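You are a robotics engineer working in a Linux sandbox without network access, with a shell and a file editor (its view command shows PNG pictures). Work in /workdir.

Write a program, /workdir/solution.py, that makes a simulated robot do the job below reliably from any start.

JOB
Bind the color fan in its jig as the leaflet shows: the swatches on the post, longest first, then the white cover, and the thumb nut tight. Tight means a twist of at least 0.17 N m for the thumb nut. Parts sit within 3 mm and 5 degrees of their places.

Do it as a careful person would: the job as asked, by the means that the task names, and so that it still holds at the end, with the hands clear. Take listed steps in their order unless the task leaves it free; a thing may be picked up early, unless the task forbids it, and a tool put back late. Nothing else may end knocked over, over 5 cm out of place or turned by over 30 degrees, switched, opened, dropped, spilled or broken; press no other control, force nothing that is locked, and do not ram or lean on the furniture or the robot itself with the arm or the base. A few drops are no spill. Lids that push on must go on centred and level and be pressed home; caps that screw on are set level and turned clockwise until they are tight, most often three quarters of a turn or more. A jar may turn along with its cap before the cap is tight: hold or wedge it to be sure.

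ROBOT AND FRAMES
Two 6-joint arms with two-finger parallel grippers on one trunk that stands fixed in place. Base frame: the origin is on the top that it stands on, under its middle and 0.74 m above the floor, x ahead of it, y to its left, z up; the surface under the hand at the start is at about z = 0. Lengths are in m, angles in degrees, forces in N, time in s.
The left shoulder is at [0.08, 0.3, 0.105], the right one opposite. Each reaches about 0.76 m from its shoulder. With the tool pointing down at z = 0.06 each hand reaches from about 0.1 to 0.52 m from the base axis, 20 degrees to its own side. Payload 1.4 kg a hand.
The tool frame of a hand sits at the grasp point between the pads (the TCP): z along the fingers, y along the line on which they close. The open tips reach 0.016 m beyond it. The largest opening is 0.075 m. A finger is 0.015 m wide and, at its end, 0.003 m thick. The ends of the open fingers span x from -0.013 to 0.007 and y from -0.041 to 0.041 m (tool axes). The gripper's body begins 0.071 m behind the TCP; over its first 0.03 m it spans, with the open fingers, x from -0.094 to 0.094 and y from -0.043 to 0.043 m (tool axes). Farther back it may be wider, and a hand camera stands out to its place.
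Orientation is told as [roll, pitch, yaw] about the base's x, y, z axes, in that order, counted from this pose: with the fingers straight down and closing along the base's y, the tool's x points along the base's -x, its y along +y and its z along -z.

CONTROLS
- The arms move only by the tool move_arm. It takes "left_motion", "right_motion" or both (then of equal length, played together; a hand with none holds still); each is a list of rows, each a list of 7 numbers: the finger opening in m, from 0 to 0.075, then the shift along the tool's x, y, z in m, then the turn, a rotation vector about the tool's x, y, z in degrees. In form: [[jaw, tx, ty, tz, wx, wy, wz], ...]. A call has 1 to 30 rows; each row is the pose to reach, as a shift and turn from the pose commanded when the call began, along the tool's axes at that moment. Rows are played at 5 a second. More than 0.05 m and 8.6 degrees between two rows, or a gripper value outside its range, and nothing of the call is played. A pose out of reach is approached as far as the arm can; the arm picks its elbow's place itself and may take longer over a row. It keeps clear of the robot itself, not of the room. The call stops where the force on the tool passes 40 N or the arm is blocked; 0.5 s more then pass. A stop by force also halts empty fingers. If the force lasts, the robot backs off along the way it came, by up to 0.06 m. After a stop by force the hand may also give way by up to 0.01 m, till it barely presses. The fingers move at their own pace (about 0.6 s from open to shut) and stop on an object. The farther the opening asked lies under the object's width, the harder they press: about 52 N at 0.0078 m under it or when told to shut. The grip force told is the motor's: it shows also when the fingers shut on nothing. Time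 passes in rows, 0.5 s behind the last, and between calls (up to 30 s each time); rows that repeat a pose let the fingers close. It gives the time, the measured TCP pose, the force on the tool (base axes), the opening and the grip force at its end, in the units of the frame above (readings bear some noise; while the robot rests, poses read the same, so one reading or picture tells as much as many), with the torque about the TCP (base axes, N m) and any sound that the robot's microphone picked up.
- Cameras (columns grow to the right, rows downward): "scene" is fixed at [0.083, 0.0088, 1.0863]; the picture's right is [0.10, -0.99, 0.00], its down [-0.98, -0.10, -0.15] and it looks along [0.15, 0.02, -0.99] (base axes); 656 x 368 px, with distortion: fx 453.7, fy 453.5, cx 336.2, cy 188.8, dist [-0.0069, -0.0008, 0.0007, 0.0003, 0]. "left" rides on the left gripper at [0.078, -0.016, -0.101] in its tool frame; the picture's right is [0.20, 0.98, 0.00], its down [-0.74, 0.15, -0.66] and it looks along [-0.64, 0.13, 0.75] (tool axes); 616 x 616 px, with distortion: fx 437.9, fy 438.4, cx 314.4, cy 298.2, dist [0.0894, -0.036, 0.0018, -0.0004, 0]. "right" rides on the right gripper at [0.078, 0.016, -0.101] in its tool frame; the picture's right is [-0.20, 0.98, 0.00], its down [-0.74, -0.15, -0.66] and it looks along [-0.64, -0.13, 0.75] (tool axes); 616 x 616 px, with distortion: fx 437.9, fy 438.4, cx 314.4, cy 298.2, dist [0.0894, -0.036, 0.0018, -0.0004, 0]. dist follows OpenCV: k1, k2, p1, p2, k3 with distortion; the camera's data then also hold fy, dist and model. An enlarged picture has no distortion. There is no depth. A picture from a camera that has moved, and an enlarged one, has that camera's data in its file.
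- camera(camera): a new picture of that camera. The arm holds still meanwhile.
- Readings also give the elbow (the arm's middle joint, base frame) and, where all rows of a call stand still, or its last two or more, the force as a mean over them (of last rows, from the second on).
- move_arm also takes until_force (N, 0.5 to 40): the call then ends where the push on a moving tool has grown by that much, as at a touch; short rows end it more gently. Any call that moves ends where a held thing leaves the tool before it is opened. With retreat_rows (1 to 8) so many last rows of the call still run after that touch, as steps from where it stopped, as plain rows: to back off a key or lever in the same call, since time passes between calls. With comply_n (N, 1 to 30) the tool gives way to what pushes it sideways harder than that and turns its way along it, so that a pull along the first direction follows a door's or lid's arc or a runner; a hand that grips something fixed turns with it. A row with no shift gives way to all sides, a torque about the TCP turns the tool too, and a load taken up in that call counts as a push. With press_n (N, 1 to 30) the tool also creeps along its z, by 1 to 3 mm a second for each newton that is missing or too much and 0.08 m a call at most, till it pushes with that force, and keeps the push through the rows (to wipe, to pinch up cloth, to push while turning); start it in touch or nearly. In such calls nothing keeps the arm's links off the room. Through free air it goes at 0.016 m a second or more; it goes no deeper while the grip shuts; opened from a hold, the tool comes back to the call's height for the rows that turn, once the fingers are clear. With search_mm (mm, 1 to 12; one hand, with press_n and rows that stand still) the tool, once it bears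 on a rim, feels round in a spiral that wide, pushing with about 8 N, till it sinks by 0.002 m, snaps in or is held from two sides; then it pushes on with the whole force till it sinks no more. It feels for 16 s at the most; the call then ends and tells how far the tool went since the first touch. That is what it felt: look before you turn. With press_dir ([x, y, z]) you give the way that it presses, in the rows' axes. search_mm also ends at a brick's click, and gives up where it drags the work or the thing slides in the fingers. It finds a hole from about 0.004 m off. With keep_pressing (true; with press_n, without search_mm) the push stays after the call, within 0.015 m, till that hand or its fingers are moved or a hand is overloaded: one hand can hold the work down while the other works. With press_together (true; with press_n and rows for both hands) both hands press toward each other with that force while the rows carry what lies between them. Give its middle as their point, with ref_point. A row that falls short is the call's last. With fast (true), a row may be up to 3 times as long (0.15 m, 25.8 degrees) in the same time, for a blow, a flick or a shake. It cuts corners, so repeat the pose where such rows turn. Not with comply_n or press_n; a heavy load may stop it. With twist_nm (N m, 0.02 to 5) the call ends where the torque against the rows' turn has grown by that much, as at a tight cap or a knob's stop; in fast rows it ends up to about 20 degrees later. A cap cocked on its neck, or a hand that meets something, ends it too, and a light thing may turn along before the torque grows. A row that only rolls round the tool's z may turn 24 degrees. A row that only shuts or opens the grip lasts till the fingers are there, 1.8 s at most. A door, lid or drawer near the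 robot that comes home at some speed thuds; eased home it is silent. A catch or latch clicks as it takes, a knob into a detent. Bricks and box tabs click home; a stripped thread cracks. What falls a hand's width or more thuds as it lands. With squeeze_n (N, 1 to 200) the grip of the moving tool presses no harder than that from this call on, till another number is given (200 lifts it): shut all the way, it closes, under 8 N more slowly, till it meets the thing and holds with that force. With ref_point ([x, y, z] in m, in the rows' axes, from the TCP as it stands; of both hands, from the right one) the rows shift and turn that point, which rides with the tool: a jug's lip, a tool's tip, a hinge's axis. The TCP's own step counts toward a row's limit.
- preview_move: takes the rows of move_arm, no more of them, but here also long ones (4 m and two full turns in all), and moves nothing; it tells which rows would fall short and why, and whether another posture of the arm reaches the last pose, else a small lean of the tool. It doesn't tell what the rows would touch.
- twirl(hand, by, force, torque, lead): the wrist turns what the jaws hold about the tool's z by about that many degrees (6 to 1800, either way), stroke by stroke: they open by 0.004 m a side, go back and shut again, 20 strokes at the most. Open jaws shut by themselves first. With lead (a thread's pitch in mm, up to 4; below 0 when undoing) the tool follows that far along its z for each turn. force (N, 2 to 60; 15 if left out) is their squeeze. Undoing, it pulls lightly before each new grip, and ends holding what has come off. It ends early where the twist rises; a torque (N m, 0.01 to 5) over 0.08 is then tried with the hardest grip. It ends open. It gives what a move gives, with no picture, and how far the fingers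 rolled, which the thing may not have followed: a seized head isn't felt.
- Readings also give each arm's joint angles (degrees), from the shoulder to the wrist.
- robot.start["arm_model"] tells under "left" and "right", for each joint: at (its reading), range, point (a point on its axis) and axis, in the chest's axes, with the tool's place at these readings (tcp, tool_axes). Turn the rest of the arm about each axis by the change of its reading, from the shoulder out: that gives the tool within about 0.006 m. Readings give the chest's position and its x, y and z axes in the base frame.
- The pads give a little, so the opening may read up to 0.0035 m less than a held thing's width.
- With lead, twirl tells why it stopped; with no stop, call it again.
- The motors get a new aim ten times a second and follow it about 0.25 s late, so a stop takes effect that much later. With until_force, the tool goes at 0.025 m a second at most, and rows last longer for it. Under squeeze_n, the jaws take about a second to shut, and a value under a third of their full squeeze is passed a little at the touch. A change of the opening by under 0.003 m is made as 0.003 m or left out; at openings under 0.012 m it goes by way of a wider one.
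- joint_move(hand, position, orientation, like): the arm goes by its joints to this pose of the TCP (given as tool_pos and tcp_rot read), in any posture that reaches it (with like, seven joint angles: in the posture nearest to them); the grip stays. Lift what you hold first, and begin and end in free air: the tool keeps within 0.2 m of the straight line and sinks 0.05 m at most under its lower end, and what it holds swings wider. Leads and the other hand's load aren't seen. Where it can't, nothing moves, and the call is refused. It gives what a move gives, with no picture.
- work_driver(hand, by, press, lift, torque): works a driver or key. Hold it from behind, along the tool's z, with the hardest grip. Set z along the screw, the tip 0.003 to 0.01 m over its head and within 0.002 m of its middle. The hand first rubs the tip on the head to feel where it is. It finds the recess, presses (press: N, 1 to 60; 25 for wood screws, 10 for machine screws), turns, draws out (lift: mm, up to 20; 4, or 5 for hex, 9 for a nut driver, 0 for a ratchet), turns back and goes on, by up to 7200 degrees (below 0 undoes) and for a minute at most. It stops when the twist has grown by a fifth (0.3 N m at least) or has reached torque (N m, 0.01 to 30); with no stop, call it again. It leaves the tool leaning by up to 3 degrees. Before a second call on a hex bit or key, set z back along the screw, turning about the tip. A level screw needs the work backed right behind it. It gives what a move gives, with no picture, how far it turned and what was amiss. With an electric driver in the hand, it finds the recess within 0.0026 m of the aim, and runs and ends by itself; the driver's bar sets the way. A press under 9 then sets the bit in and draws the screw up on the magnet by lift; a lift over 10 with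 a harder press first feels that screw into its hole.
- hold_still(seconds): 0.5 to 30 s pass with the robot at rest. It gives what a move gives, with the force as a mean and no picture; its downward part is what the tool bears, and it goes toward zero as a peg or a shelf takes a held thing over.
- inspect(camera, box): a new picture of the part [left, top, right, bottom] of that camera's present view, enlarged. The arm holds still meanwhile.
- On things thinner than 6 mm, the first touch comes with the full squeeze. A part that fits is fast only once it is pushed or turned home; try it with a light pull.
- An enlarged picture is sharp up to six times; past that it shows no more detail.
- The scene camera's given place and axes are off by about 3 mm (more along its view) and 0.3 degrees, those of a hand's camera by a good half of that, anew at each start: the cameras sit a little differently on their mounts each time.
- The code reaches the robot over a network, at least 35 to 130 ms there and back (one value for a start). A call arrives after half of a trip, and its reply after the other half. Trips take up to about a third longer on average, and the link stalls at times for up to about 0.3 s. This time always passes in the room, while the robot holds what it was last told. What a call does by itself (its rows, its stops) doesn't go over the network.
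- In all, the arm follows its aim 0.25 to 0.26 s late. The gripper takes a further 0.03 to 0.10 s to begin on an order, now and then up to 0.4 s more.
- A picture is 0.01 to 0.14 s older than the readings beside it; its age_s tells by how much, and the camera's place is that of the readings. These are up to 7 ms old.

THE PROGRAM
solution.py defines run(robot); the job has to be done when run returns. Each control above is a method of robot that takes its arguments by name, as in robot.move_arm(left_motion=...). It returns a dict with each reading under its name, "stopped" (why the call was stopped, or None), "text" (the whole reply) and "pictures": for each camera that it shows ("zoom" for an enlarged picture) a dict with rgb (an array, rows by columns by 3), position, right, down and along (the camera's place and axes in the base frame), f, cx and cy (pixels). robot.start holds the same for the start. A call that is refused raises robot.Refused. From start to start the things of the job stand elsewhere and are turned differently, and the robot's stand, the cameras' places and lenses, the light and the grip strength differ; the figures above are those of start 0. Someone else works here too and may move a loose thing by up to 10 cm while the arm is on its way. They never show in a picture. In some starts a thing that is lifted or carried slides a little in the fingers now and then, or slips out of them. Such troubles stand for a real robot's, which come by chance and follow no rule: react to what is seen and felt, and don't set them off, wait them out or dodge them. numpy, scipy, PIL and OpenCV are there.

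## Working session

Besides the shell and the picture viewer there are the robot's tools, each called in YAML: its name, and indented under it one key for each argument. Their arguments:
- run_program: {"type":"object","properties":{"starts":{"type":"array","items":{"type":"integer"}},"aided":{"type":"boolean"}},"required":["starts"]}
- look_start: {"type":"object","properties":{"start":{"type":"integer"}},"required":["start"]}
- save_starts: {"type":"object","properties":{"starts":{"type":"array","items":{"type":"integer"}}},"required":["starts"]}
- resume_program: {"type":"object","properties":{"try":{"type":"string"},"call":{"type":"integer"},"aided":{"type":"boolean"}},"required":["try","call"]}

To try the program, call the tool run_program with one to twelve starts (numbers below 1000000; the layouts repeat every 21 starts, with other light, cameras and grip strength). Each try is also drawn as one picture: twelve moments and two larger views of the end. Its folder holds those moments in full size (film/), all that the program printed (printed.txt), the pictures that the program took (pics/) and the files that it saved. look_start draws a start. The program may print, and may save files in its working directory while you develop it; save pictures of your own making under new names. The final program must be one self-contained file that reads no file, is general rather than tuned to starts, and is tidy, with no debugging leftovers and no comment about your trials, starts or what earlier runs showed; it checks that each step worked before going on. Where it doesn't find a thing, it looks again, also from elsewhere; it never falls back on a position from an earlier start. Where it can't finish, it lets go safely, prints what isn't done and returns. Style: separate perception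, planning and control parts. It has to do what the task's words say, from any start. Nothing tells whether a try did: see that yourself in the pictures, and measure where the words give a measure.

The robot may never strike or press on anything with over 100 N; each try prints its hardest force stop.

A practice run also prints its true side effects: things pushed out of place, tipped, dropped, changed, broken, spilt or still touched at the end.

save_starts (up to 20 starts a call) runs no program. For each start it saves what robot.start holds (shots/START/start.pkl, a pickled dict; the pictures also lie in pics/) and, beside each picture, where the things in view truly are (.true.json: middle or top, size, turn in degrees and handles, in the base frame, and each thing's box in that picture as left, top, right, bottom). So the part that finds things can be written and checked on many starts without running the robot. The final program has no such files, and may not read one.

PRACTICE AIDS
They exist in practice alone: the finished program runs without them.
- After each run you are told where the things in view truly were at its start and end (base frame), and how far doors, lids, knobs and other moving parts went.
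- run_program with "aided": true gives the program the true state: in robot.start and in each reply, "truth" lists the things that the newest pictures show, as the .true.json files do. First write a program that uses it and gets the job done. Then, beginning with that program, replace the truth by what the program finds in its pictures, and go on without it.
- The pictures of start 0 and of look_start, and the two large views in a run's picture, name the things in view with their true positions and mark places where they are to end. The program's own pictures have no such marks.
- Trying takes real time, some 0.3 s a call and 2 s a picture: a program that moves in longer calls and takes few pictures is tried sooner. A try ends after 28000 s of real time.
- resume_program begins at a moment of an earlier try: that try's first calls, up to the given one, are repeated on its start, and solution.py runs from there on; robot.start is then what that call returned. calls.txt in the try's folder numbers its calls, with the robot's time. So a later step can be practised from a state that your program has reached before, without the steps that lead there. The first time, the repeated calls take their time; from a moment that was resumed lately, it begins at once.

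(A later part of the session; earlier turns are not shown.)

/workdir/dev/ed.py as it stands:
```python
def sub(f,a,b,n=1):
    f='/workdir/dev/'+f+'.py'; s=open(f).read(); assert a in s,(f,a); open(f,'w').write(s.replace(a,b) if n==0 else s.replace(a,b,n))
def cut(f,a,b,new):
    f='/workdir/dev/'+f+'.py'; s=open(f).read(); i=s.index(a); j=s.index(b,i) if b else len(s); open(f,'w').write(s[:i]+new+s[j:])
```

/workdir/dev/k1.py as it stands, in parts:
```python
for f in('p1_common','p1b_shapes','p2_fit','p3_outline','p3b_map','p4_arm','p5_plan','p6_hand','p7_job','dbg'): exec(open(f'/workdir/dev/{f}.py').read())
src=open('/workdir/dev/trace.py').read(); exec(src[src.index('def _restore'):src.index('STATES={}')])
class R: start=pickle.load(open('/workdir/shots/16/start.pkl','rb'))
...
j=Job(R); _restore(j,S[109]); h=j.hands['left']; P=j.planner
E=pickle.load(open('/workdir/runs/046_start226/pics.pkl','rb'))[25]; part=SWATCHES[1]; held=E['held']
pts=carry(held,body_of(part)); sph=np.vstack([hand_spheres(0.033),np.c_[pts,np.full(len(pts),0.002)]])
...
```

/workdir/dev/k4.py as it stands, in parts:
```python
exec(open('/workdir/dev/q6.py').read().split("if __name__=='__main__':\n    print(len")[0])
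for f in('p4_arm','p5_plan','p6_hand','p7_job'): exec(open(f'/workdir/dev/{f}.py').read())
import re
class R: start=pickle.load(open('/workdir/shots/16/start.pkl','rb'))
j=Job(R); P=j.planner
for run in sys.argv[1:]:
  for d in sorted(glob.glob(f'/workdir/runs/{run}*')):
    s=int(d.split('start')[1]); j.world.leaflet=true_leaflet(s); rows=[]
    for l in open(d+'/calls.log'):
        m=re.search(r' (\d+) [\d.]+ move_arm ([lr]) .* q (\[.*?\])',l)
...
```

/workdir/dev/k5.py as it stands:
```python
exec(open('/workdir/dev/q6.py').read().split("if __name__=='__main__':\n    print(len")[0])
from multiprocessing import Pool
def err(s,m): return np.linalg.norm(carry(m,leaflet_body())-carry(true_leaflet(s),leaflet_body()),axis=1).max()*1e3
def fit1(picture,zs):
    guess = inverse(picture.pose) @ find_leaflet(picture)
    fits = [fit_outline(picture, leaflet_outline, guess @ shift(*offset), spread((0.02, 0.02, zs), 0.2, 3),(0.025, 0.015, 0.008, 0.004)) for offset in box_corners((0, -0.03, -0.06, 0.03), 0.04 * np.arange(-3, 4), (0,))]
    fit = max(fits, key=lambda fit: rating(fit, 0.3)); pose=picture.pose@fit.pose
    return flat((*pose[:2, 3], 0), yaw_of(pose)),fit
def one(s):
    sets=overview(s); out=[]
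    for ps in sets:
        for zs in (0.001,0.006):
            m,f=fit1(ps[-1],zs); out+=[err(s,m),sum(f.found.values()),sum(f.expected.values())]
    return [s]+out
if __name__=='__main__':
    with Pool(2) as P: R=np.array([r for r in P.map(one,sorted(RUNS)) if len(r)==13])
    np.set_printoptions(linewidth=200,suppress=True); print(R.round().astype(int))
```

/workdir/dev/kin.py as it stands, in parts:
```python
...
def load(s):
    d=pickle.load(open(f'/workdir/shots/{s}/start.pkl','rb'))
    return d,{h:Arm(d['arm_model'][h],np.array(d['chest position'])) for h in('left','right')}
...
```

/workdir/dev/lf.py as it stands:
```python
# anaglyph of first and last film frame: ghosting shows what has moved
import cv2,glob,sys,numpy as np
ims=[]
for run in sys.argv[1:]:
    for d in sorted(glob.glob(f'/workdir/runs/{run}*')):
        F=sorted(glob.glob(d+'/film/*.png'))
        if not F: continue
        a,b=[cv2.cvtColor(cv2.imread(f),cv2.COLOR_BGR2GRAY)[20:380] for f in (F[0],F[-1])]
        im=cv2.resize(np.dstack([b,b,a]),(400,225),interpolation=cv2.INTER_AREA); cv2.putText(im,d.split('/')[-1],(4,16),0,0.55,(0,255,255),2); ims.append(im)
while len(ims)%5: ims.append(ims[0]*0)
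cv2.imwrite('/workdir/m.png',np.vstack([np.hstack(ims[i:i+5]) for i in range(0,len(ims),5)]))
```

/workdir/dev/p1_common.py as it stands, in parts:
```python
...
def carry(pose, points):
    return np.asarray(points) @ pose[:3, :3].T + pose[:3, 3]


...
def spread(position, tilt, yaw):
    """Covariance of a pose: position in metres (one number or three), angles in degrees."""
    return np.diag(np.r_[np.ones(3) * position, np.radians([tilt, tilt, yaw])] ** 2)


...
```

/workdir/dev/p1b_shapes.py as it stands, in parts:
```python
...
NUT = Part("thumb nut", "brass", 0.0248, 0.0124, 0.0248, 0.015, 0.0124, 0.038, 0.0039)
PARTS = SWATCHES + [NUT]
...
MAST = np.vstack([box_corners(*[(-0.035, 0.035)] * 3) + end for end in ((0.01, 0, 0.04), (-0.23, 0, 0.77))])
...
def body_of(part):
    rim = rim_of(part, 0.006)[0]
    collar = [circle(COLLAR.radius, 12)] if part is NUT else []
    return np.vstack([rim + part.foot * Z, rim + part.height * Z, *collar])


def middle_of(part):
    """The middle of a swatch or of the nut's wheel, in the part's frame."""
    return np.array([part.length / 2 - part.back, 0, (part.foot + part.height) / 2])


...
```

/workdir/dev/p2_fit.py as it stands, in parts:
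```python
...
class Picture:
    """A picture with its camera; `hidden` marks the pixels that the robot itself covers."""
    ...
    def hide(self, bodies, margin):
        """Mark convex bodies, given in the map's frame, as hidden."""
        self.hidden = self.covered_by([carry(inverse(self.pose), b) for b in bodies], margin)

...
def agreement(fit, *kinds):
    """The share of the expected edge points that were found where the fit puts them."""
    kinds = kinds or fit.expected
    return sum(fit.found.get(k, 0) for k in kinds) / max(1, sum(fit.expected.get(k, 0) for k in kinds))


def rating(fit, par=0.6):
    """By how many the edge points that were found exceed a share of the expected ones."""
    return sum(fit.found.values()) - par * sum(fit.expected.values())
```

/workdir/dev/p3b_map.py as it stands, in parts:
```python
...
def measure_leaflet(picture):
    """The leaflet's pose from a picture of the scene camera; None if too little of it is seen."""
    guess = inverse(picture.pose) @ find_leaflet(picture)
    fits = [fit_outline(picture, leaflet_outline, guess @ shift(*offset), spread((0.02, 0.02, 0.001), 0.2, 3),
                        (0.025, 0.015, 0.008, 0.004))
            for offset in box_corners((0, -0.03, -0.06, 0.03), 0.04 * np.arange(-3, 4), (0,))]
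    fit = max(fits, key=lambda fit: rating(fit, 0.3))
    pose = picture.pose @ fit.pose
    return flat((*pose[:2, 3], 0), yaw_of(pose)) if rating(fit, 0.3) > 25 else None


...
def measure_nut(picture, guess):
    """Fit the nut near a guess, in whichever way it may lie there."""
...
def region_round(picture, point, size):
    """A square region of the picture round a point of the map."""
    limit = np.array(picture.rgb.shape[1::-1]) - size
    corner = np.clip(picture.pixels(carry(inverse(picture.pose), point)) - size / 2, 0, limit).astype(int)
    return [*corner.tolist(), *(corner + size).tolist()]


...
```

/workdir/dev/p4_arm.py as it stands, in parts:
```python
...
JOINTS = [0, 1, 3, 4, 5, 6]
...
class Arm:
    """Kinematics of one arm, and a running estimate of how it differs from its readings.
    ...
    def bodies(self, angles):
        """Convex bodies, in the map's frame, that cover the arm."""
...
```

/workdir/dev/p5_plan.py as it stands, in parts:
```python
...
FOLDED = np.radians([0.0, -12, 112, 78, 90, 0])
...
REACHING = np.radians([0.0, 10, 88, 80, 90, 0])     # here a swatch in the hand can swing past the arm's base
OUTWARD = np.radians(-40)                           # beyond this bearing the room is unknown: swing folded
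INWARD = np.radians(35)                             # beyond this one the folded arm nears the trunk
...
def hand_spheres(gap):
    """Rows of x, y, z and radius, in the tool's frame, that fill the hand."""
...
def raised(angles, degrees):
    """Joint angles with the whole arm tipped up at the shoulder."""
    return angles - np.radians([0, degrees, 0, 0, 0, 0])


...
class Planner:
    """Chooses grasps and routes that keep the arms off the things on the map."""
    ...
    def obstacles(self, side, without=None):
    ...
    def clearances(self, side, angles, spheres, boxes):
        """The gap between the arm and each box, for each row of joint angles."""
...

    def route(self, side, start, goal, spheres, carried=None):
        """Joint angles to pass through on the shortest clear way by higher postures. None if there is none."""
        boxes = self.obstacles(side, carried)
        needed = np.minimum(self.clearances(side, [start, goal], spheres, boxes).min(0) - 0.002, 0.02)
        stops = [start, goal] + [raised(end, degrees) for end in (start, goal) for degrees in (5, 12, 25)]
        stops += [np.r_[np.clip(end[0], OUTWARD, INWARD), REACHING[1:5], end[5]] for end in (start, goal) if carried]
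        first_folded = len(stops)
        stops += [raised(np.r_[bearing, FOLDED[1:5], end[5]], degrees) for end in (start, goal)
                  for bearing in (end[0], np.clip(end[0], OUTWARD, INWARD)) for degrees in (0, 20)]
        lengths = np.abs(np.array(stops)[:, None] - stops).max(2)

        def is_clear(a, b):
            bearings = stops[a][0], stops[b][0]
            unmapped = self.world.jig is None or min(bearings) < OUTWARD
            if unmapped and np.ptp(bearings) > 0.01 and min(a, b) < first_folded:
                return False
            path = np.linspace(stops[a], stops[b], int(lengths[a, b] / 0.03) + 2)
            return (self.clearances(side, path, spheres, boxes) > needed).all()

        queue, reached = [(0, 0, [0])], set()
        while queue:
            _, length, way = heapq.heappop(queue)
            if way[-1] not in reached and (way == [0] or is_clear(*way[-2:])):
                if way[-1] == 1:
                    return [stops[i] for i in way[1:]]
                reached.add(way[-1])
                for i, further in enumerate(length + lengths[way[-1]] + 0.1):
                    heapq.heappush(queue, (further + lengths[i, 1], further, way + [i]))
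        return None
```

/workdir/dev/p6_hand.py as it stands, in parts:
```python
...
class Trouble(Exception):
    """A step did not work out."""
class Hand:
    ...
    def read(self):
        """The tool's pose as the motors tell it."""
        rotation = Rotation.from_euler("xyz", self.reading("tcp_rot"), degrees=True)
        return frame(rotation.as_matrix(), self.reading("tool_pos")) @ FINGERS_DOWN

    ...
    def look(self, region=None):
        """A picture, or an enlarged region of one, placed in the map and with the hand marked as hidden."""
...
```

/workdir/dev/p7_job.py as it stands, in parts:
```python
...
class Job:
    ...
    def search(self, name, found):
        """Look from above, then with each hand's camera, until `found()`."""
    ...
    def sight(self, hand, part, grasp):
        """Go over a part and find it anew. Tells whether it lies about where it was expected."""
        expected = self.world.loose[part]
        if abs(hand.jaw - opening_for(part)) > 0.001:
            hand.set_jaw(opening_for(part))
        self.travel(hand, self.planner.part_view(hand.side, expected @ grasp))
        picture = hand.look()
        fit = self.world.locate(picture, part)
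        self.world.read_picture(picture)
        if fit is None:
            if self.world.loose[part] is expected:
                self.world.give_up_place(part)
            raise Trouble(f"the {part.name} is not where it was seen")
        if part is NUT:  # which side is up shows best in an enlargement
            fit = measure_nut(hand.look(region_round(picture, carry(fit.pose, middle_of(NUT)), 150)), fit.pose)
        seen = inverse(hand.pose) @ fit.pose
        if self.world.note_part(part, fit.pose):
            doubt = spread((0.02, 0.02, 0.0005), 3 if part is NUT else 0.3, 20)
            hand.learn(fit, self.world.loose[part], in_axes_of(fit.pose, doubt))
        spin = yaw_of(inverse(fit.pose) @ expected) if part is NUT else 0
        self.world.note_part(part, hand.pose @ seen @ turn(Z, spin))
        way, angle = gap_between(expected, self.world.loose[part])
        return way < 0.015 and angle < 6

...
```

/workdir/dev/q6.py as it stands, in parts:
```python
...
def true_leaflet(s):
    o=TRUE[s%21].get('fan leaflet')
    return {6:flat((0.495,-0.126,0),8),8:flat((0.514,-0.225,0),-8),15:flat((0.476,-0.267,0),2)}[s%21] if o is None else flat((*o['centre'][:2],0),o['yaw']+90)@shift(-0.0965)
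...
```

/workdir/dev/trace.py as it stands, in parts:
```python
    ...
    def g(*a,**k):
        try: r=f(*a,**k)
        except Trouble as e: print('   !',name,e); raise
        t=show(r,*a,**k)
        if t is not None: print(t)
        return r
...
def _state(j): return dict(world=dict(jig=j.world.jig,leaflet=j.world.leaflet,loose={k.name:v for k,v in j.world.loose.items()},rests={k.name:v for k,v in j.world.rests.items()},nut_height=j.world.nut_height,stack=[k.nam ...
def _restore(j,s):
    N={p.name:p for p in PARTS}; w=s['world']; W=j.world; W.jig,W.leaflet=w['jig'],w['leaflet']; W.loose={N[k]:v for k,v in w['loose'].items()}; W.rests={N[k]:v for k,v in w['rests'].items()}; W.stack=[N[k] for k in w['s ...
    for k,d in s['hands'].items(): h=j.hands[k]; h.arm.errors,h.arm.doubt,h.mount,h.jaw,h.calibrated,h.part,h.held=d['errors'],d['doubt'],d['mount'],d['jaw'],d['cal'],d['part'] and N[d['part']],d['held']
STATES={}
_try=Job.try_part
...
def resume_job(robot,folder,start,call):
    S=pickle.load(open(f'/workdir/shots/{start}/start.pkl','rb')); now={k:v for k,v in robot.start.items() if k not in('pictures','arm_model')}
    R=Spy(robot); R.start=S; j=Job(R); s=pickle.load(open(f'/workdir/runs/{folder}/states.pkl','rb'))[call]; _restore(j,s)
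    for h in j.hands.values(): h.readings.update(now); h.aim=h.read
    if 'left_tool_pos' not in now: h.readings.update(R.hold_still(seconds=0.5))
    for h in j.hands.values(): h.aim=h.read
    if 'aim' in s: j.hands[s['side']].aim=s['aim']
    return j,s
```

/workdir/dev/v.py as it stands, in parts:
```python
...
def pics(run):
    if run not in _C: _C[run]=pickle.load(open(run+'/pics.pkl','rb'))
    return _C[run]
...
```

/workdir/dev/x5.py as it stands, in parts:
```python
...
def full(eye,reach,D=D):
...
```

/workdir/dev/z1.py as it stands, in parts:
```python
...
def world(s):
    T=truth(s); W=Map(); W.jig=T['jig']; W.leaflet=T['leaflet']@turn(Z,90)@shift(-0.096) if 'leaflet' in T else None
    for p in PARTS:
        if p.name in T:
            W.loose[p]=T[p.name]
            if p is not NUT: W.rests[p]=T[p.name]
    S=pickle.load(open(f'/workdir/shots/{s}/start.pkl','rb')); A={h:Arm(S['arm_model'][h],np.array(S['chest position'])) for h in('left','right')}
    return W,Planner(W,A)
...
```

```bash
cd /workdir; cat > dev/k6.py <<'E'
exec(open('/workdir/dev/k5.py').read().split("def one")[0])
def one(s):
    S=pickle.load(open(f'/workdir/shots/{s}/start.pkl','rb')); arms={side:Arm(S['arm_model'][side],np.array(S['chest position'])) for side in('left','right')}
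    p=Picture(S['pictures']['scene']); p.hide([b for side,a in arms.items() for b in a.bodies(np.radians(np.array(S[side+'_joint angles'])[JOINTS]))]+[MAST],0.008); out=[s]
    for zs in (0.001,0.005):
        m,f=fit1(p,zs); out+=[err(s,m),sum(f.found.values()),sum(f.expected.values()),rating(f,0.3)]
    return out
if __name__=='__main__':
    with Pool(2) as P: R=np.array(P.map(one,sorted(STARTS)))
    np.set_printoptions(linewidth=200,suppress=True); print(len(R))
    for c in (1,5): ok=R[:,c+3]>25; print(ok.sum(),np.percentile(R[ok,c],[50,90,95,100]).round())
    print(R[(R[:,[1,5]].max(1)>22)].round().astype(int))
E
time python dev/k6.py
```

```text
101
100 [ 7. 13. 14. 25.]
100 [ 9. 15. 16. 18.]
[[ 52 397   9  15   4 382   7  13   3]
 [ 68  24  93 146  49  15 147 147 103]
 [140  25  51  69  30  16  71  71  50]]
real	2m52.068s
user	4m38.771s
sys	0m49.798s
```

```bash
cd /workdir; cat dev/p6_hand.py | sed -n 1,140p
```

```text
# --------------------------------------------------------------------------------------
# Control: one hand
# --------------------------------------------------------------------------------------

PUSH = 0.012  # a command this much deeper makes the soft arm push with about 6 N


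class Trouble(Exception):
    """A step did not work out."""


class Hand:
    """Moves one hand in the frame of the map and takes its pictures."""

    def __init__(self, robot, side, readings):
        self.robot, self.side, self.readings = robot, side, readings
        self.arm = Arm(robot.start["arm_model"][side], np.array(robot.start["chest position"]))
        self.mount = inverse(self.read) @ Picture(robot.start["pictures"][side]).pose
        self.aim = self.read    # the pose last commanded
        self.lead = 0.0         # by how much that lay above the tool, when last in free air
        self.jaw = WIDE_OPEN
        self.part = None        # the part between the fingers
        self.held = None        # its pose in the tool's frame
        self.free_twists = []   # the twists read while the nut ran freely
        self.calibrated = False

    def reading(self, name):
        return self.readings[f"{self.side}_{name}"]

    @property
    def read(self):
        """The tool's pose as the motors tell it."""
        rotation = Rotation.from_euler("xyz", self.reading("tcp_rot"), degrees=True)
        return frame(rotation.as_matrix(), self.reading("tool_pos")) @ FINGERS_DOWN

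    @property
    def angles(self):
        return np.radians(np.array(self.reading("joint angles"))[JOINTS])

    @property
    def pose(self):
        """The best estimate of the tool's true pose."""
        return self.arm.true_pose(self.angles, self.read)

    @property
    def gap(self):
        return self.reading("finger_gap")

    @property
    def twist(self):
        """The torque against a clockwise turn, friction included."""
        return self.reading("wrist_torque")[2]

    def is_at(self, angles):
        return np.abs(self.angles - angles).max() < np.radians(6)

    def holds(self, part):
        return self.jaw == 0 and abs(self.gap - part.width) < 0.005

    def height_over(self, jig):
        """How high the held part is in the frame of the jig."""
        return (inverse(jig) @ self.pose @ self.held)[2, 3]

    def spheres(self):
        """Spheres that fill the hand and what it holds."""
        if self.part is None:
            return hand_spheres(self.jaw)
        points = carry(self.held, body_of(self.part))
        return np.vstack([hand_spheres(self.gap), np.c_[points, np.full(len(points), 0.002)]])

    def play(self, poses, **options):
        """Command one pose of the motors' tool after the other. Tells whether a twist has ended that."""
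        for first in range(0, len(poses), 30):
            chunk = poses[first:first + 30]
            steps = [to_step(inverse(self.aim) @ pose) for pose in chunk]
            rows = [[self.jaw, *step[:3].tolist(), *np.degrees(step[3:]).tolist()] for step in steps]
            try:
                reply = self.robot.move_arm(**{f"{self.side}_motion": rows}, **options)
            except self.robot.Refused as refusal:
                raise Trouble(f"a move was refused ({refusal})") from refusal
            self.readings.update({name: value for name, value in reply.items() if name != "pictures"})
            self.aim = self.read if reply["stopped"] or "out of reach" in reply["text"] else chunk[-1]
            if reply["stopped"] and "twist_nm" in options and "torque grew" in reply["stopped"]:
                return True
            if reply["stopped"]:
                raise Trouble(reply["stopped"])
        return False

    def line_to(self, aim, pace):
        way, angle = gap_between(self.aim, aim)
        count = int(max(way / pace, angle / min(6.0, 400 * pace))) + 1
        return [blend(self.aim, aim, (i + 1) / count) for i in range(count)]

    def step_to(self, goal):
        """The step of the motors' tool that takes the true tool to `goal`."""
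        angles, room = self.arm.solve([self.pose, goal])
        if room.min() < -60:
            return inverse(self.pose) @ goal
        here, there = self.arm.chain(angles)[0]
        return inverse(here) @ there

    def glide(self, goal, pace=0.008):
        """Go straight to a true pose, taking off any push that the hand still gives."""
        self.play(self.line_to(self.read @ self.step_to(goal), pace))

    def nudge(self, goal, pace=0.003):
        """From free air, go a little further to a true pose, keeping the lead that the joints' friction needs."""
        self.lead = (self.aim - self.read)[2, 3]
        self.play(self.line_to(self.aim @ self.step_to(goal), pace))

    def aim_anew(self, goal):
        """The command for a true pose, when the last nudge has been held up on its way down."""
        return shift(z=self.lead - (self.aim - self.read)[2, 3]) @ self.aim @ self.step_to(goal)

    def ease(self):
        """Take the push off what holds the hand up."""
        self.play([self.aim_anew(self.pose)])

    def dab(self, goal, lift):
        """Lift the hand a little off what holds it up, and come down anew toward a true pose."""
        aim = self.aim_anew(goal)
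        self.play([shift(z=lift) @ self.aim] + [shift(z=share * lift) @ aim for share in np.linspace(1, 0, 6)])

    def wriggle(self, goal, radius):
        """Push toward a true pose and stroke to and fro across it, so that a hole finds its way over an edge."""
        aim = self.aim_anew(goal)
        stroke = radius * np.array([0.7, 1, 0.3, -0.7, -1, -0.3])
        self.play([shift(*way * direction) @ aim for direction in circle(1.0, 3) for way in stroke] + [aim])

    def shove(self, direction):
        """Push sideways for a moment, and take most of the push off again."""
        aim = shift(z=-0.002) @ self.aim
        self.play([shift(*share * PUSH * direction) @ aim for share in (0.3, 0.5, 0.7, 0.85, 1, 1, 1, 1, 0.6, 0.25)])

    def arc(self, degrees, pace):
        """Commands that turn the held nut clockwise about its upright axis, beginning with the present one."""
        centre = shift(*(self.pose @ self.held)[:3, 3])
        goals = [centre @ turn(Z, -angle) @ inverse(centre) @ self.pose
                 for angle in np.linspace(0, degrees, int(degrees / pace) + 2)]
        poses = self.arm.chain(self.arm.solve(goals)[0])[0]
```

```bash
cd /workdir; python - <<'E'
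exec(open('/workdir/dev/ed.py').read())
sub('p3b_map','spread((0.02, 0.02, 0.001), 0.2, 3),','spread((0.02, 0.02, 0.005), 0.2, 3),')
s=open('/workdir/dev/p5_plan.py').read()
a=s.index('    def route(self')
s=s[:a]+'''    def route(self, side, start, goal, spheres, carried=None):
        """Joint angles to pass through on the best clear way by higher postures. None if there is none."""
        boxes = self.obstacles(side, carried)
        needed = np.minimum(self.clearances(side, [start, goal], spheres, boxes).min(0) - 0.002, 0.02)
        liked = 2.5 * np.array([obstacle.berth for obstacle in boxes])
        stops = [start, goal] + [raised(end, degrees) for end in (start, goal) for degrees in (5, 12, 25)]
        stops += [np.r_[np.clip(end[0], OUTWARD, INWARD), REACHING[1:5], end[5]] for end in (start, goal) if carried]
        first_folded = len(stops)
        stops += [raised(np.r_[bearing, FOLDED[1:5], end[5]], degrees) for end in (start, goal)
                  for bearing in (end[0], np.clip(end[0], OUTWARD, INWARD)) for degrees in (0, 20)]
        lengths = np.abs(np.array(stops)[:, None] - stops).max(2)

        def toll(a, b):
            """What a leg costs beyond its length for passing close by things; infinite if it is not clear."""
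            bearings = stops[a][0], stops[b][0]
            unmapped = self.world.jig is None or min(bearings) < OUTWARD
            if unmapped and np.ptp(bearings) > 0.01 and min(a, b) < first_folded:
                return np.inf
            gaps = self.clearances(side, np.linspace(stops[a], stops[b], int(lengths[a, b] / 0.03) + 2), spheres, boxes)
            return 250 * lengths[a, b] * np.clip(liked - gaps, 0, None).sum(1).mean() if (gaps > needed).all() else np.inf

        queue, reached = [(0, 0, [0], True)], set()
        while queue:
            estimate, cost, way, is_tolled = heapq.heappop(queue)
            if way[-1] in reached or estimate == np.inf:
                continue
            if not is_tolled:
                extra = toll(*way[-2:])
                heapq.heappush(queue, (estimate + extra, cost + extra, way, True))
            elif way[-1] == 1:
                return [stops[i] for i in way[1:]]
            else:
                reached.add(way[-1])
                for i, further in enumerate(cost + lengths[way[-1]] + 0.1):
                    heapq.heappush(queue, (further + lengths[i, 1], further, way + [i], False))
        return None

'''
s=s.replace('''            gaps = self.clearances(side, np.linspace(stops[a], stops[b], int(lengths[a, b] / 0.03) + 2), spheres, boxes)
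            return 250 * lengths[a, b] * np.clip(liked - gaps, 0, None).sum(1).mean() if (gaps > needed).all() else np.inf
''','''            path = np.linspace(stops[a], stops[b], int(lengths[a, b] / 0.03) + 2)
            gaps = self.clearances(side, path, spheres, boxes)
            shortfall = np.clip(liked - gaps, 0, None).sum(1).mean()
            return 250 * shortfall * lengths[a, b] if (gaps > needed).all() else np.inf
''')
open('/workdir/dev/p5_plan.py','w').write(s)
sub('p7_job','''            fit = measure_nut(hand.look(region_round(picture, carry(fit.pose, middle_of(NUT)), 150)), fit.pose)
''','''            fit = measure_nut(hand.look(region_round(picture, carry(fit.pose, middle_of(NUT)), 150)), fit.pose)
            if agreement(fit) < 0.5:
                raise Trouble("the thumb nut is not where it was a moment ago")
''')
E
tail -c 300 dev/bak46/p5_plan.py | cat -A | tail -4
cat > dev/k7.py <<'E'
exec(open('/workdir/dev/q6.py').read().split("if __name__=='__main__':\n    print(len")[0])
for f in('p4_arm','p5_plan','p6_hand','p7_job'): exec(open(f'/workdir/dev/{f}.py').read())
import re,time
old=open('/workdir/dev/bak46/p5_plan.py').read(); import textwrap; exec(textwrap.dedent(old[old.index('    def route(self'):])); Planner.old=route
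src=open('/workdir/dev/trace.py').read(); exec(src[src.index('def _restore'):src.index('STATES={}')])
class R: start=pickle.load(open('/workdir/shots/16/start.pkl','rb'))
j=Job(R); P=j.planner; N={p.name:p for p in PARTS}
for run in sys.argv[1:]:
  for d in sorted(glob.glob(f'/workdir/runs/{run}*')):
    s=int(d.split('start')[1]); S=pickle.load(open(d+'/states.pkl','rb')); E=pickle.load(open(d+'/pics.pkl','rb')); last={}; out=[]; T=[0,0]; L=[0,0]; worst=[1,1]
    for l in open(d+'/calls.log'):
        m=re.search(r' (\d+) [\d.]+ move_arm ([lr]) (\d+)x .* q (\[.*?\])',l)
        if not m: continue
        n=int(m[1]); side='left' if m[2]=='l' else 'right'; q=np.radians(eval(m[4])); a=last.get(side); last[side]=q
        if a is None or n<min(S) or np.abs(q-a)[:3].max()<0.2: continue
        _restore(j,S[max(k for k in S if k<n)]); e=[e for e in E if e['call']>=n and e['side']==side][:1]; part=N[e[0]['part']] if e and e[0]['part'] and 'jaw 0' in l else None
        sph=hand_spheres(0.05)
        if part: pts=carry(e[0]['held'],body_of(part)); sph=np.vstack([hand_spheres(0.033),np.c_[pts,np.full(len(pts),0.002)]])
        res=[]
        for k,f in enumerate((P.old,P.route)):
            t=time.time(); r=f(side,a,q,sph,part); T[k]=max(T[k],time.time()-t); res.append(r)
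        j.world.leaflet=true_leaflet(s); B=P.obstacles(side)[4:5]; c=[]
        for k,r in enumerate(res):
            if r is None: c.append('None'); continue
            pts=[a]+r; path=np.vstack([np.linspace(x,y,20) for x,y in zip(pts,pts[1:])]); g=P.clearances(side,path,sph,B)[:,0]; ln=sum(np.abs(y-x).max() for x,y in zip(pts,pts[1:])); L[k]+=ln; worst[k]=min(worst[k],g.min())
            c.append('%.0f/%d'%(g.min()*1e3,len(r)))
        if c[0]!=c[1]: out.append('#%d %s>%s'%(n,*c))
    print(d[-12:],'t %.1f %.1f len %.0f %.0f worst %.0f %.0f'%(*T,*L,*np.array(worst)*1e3),' '.join(out),flush=True)
E
(python dev/k7.py 046 > /tmp/a.txt 2>&1 &) ; python dev/k7.py 044; sleep 5; cat /tmp/a.txt
```

```text
                    heapq.heappush(queue, (further + lengths[i, 1], further, way + [i]))$
        return None$
$
$
044_start129 t 0.2 0.2 len 163 163 worst 50 52 #141 50/3>91/3
044_start200 t 0.3 0.2 len 92 93 worst 35 35 #129 46/1>50/2 #136 55/1>56/2 #240 35/1>35/2
044_start201 t 0.2 0.2 len 109 110 worst 23 23 #234 53/3>61/3 #249 23/1>23/2
044_start202 t 0.2 0.2 len 108 108 worst 82 82 
044_start203 t 0.3 0.3 len 109 109 worst 75 75 
044_start204 t 0.2 0.2 len 123 123 worst 43 43 #242 43/1>43/2
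044_start205 t 0.2 0.2 len 126 126 worst 24 25 #51 24/1>55/2 #121 58/1>61/2 #371 93/2>93/3
044_start206 t 0.2 0.2 len 109 109 worst 43 66 #49 53/1>67/2 #64 43/1>69/2
044_start207 t 0.2 0.2 len 90 90 worst 80 80 
044_start208 t 0.1 0.2 len 111 111 worst 51 79 #47 65/3>79/3 #78 51/3>83/3
044_start210 t 0.2 0.2 len 103 104 worst 23 25 #136 28/1>48/2 #148 29/1>29/2 #151 23/1>40/2 #247 25/1>25/2 #250 55/1>55/2
/044_start61 t 0.2 0.2 len 107 107 worst 56 79 #54 66/3>79/3 #86 56/3>87/3
046_start218 t 0.2 0.3 len 135 135 worst 33 33 
046_start221 t 0.2 0.2 len 110 110 worst 53 53 #142 54/1>54/2
046_start222 t 0.4 0.4 len 130 130 worst 32 32 #237 58/3>65/3 #240 58/3>65/3 #262 32/1>32/2
046_start223 t 0.2 0.3 len 118 118 worst 84 84 
046_start224 t 0.2 0.3 len 108 108 worst 83 83 
046_start225 t 0.2 0.2 len 123 123 worst 68 68 
046_start226 t 0.2 1.0 len 144 149 worst -7 21 #87 -7/1>27/2 #287 -5/2>37/2 #290 37/1>37/3 #294 48/1>48/3 #296 40/1>48/3 #299 48/1>58/3 #306 21/1>21/3 #308 21/1>21/3 #314 66/3>66/4
046_start227 t 0.2 0.2 len 115 116 worst 42 60 #54 57/1>71/2 #71 42/1>67/2 #264 60/1>60/2
046_start229 t 0.1 0.2 len 108 108 worst 55 80 #49 66/3>80/3 #79 55/3>86/3
046_start231 t 0.2 0.2 len 103 104 worst 13 43 #125 17/1>43/2 #142 13/1>43/2 #251 45/1>45/2
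046_start232 t 0.2 0.2 len 122 122 worst 78 78 
```

```bash
cd /workdir; for f in dev/p*_*.py; do diff dev/bak46/$(basename $f) $f; done | cut -c1-140; tail -c 60 dev/p5_plan.py | cat -A | tail -3; cat dev/b.sh
dev/b.sh dbg trace; python -m py_compile solution.py && echo ok; df -h /workdir | tail -1
```

```text
32c32
<     fits = [fit_outline(picture, leaflet_outline, guess @ shift(*offset), spread((0.02, 0.02, 0.001), 0.2, 3),
---
>     fits = [fit_outline(picture, leaflet_outline, guess @ shift(*offset), spread((0.02, 0.02, 0.005), 0.2, 3),
342c342
<         """Joint angles to pass through on the shortest clear way by higher postures. None if there is none."""
---
>         """Joint angles to pass through on the best clear way by higher postures. None if there is none."""
344a345
>         liked = 2.5 * np.array([obstacle.berth for obstacle in boxes])
352c353,354
<         def is_clear(a, b):
---
>         def toll(a, b):
>             """What a leg costs beyond its length for passing close by things; infinite if it is not clear."""
356c358
<                 return False
---
>                 return np.inf
358c360,362
<             return (self.clearances(side, path, spheres, boxes) > needed).all()
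---
>             gaps = self.clearances(side, path, spheres, boxes)
>             shortfall = np.clip(liked - gaps, 0, None).sum(1).mean()
>             return 250 * shortfall * lengths[a, b] if (gaps > needed).all() else np.inf
360c364
<         queue, reached = [(0, 0, [0])], set()
---
>         queue, reached = [(0, 0, [0], True)], set()
362,365c366,374
<             _, length, way = heapq.heappop(queue)
<             if way[-1] not in reached and (way == [0] or is_clear(*way[-2:])):
<                 if way[-1] == 1:
<                     return [stops[i] for i in way[1:]]
---
>             estimate, cost, way, is_tolled = heapq.heappop(queue)
>             if way[-1] in reached or estimate == np.inf:
>                 continue
>             if not is_tolled:
>                 extra = toll(*way[-2:])
>                 heapq.heappush(queue, (estimate + extra, cost + extra, way, True))
>             elif way[-1] == 1:
>                 return [stops[i] for i in way[1:]]
>             else:
367,368c376,377
<                 for i, further in enumerate(length + lengths[way[-1]] + 0.1):
<                     heapq.heappush(queue, (further + lengths[i, 1], further, way + [i]))
---
>                 for i, further in enumerate(cost + lengths[way[-1]] + 0.1):
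>                     heapq.heappush(queue, (further + lengths[i, 1], further, way + [i], False))
370d378
< 
160a161,162
>             if agreement(fit) < 0.5:
>                 raise Trouble("the thumb nut is not where it was a moment ago")
ths[i, 1], further, way + [i], False))$
        return None$
$
#!/bin/bash
/workdir/dev/build.sh p1_common p1b_shapes p2_fit p3_outline p3b_map p4_arm p5_plan p6_hand p7_job "$@"
built 2320
ok
/dev/vda        252G   12G   70G  14% /
```

```bash
cd /workdir; echo >> dev/p5_plan.py; dev/b.sh dbg trace; grep -n -B4 "Control: one hand" solution.py | cat -A | cut -c1-60
```

```text
built 2321
1518-        return None$
1519-$
1520-$
1521-# -----------------------------------------------------
1522:# Control: one hand$
```

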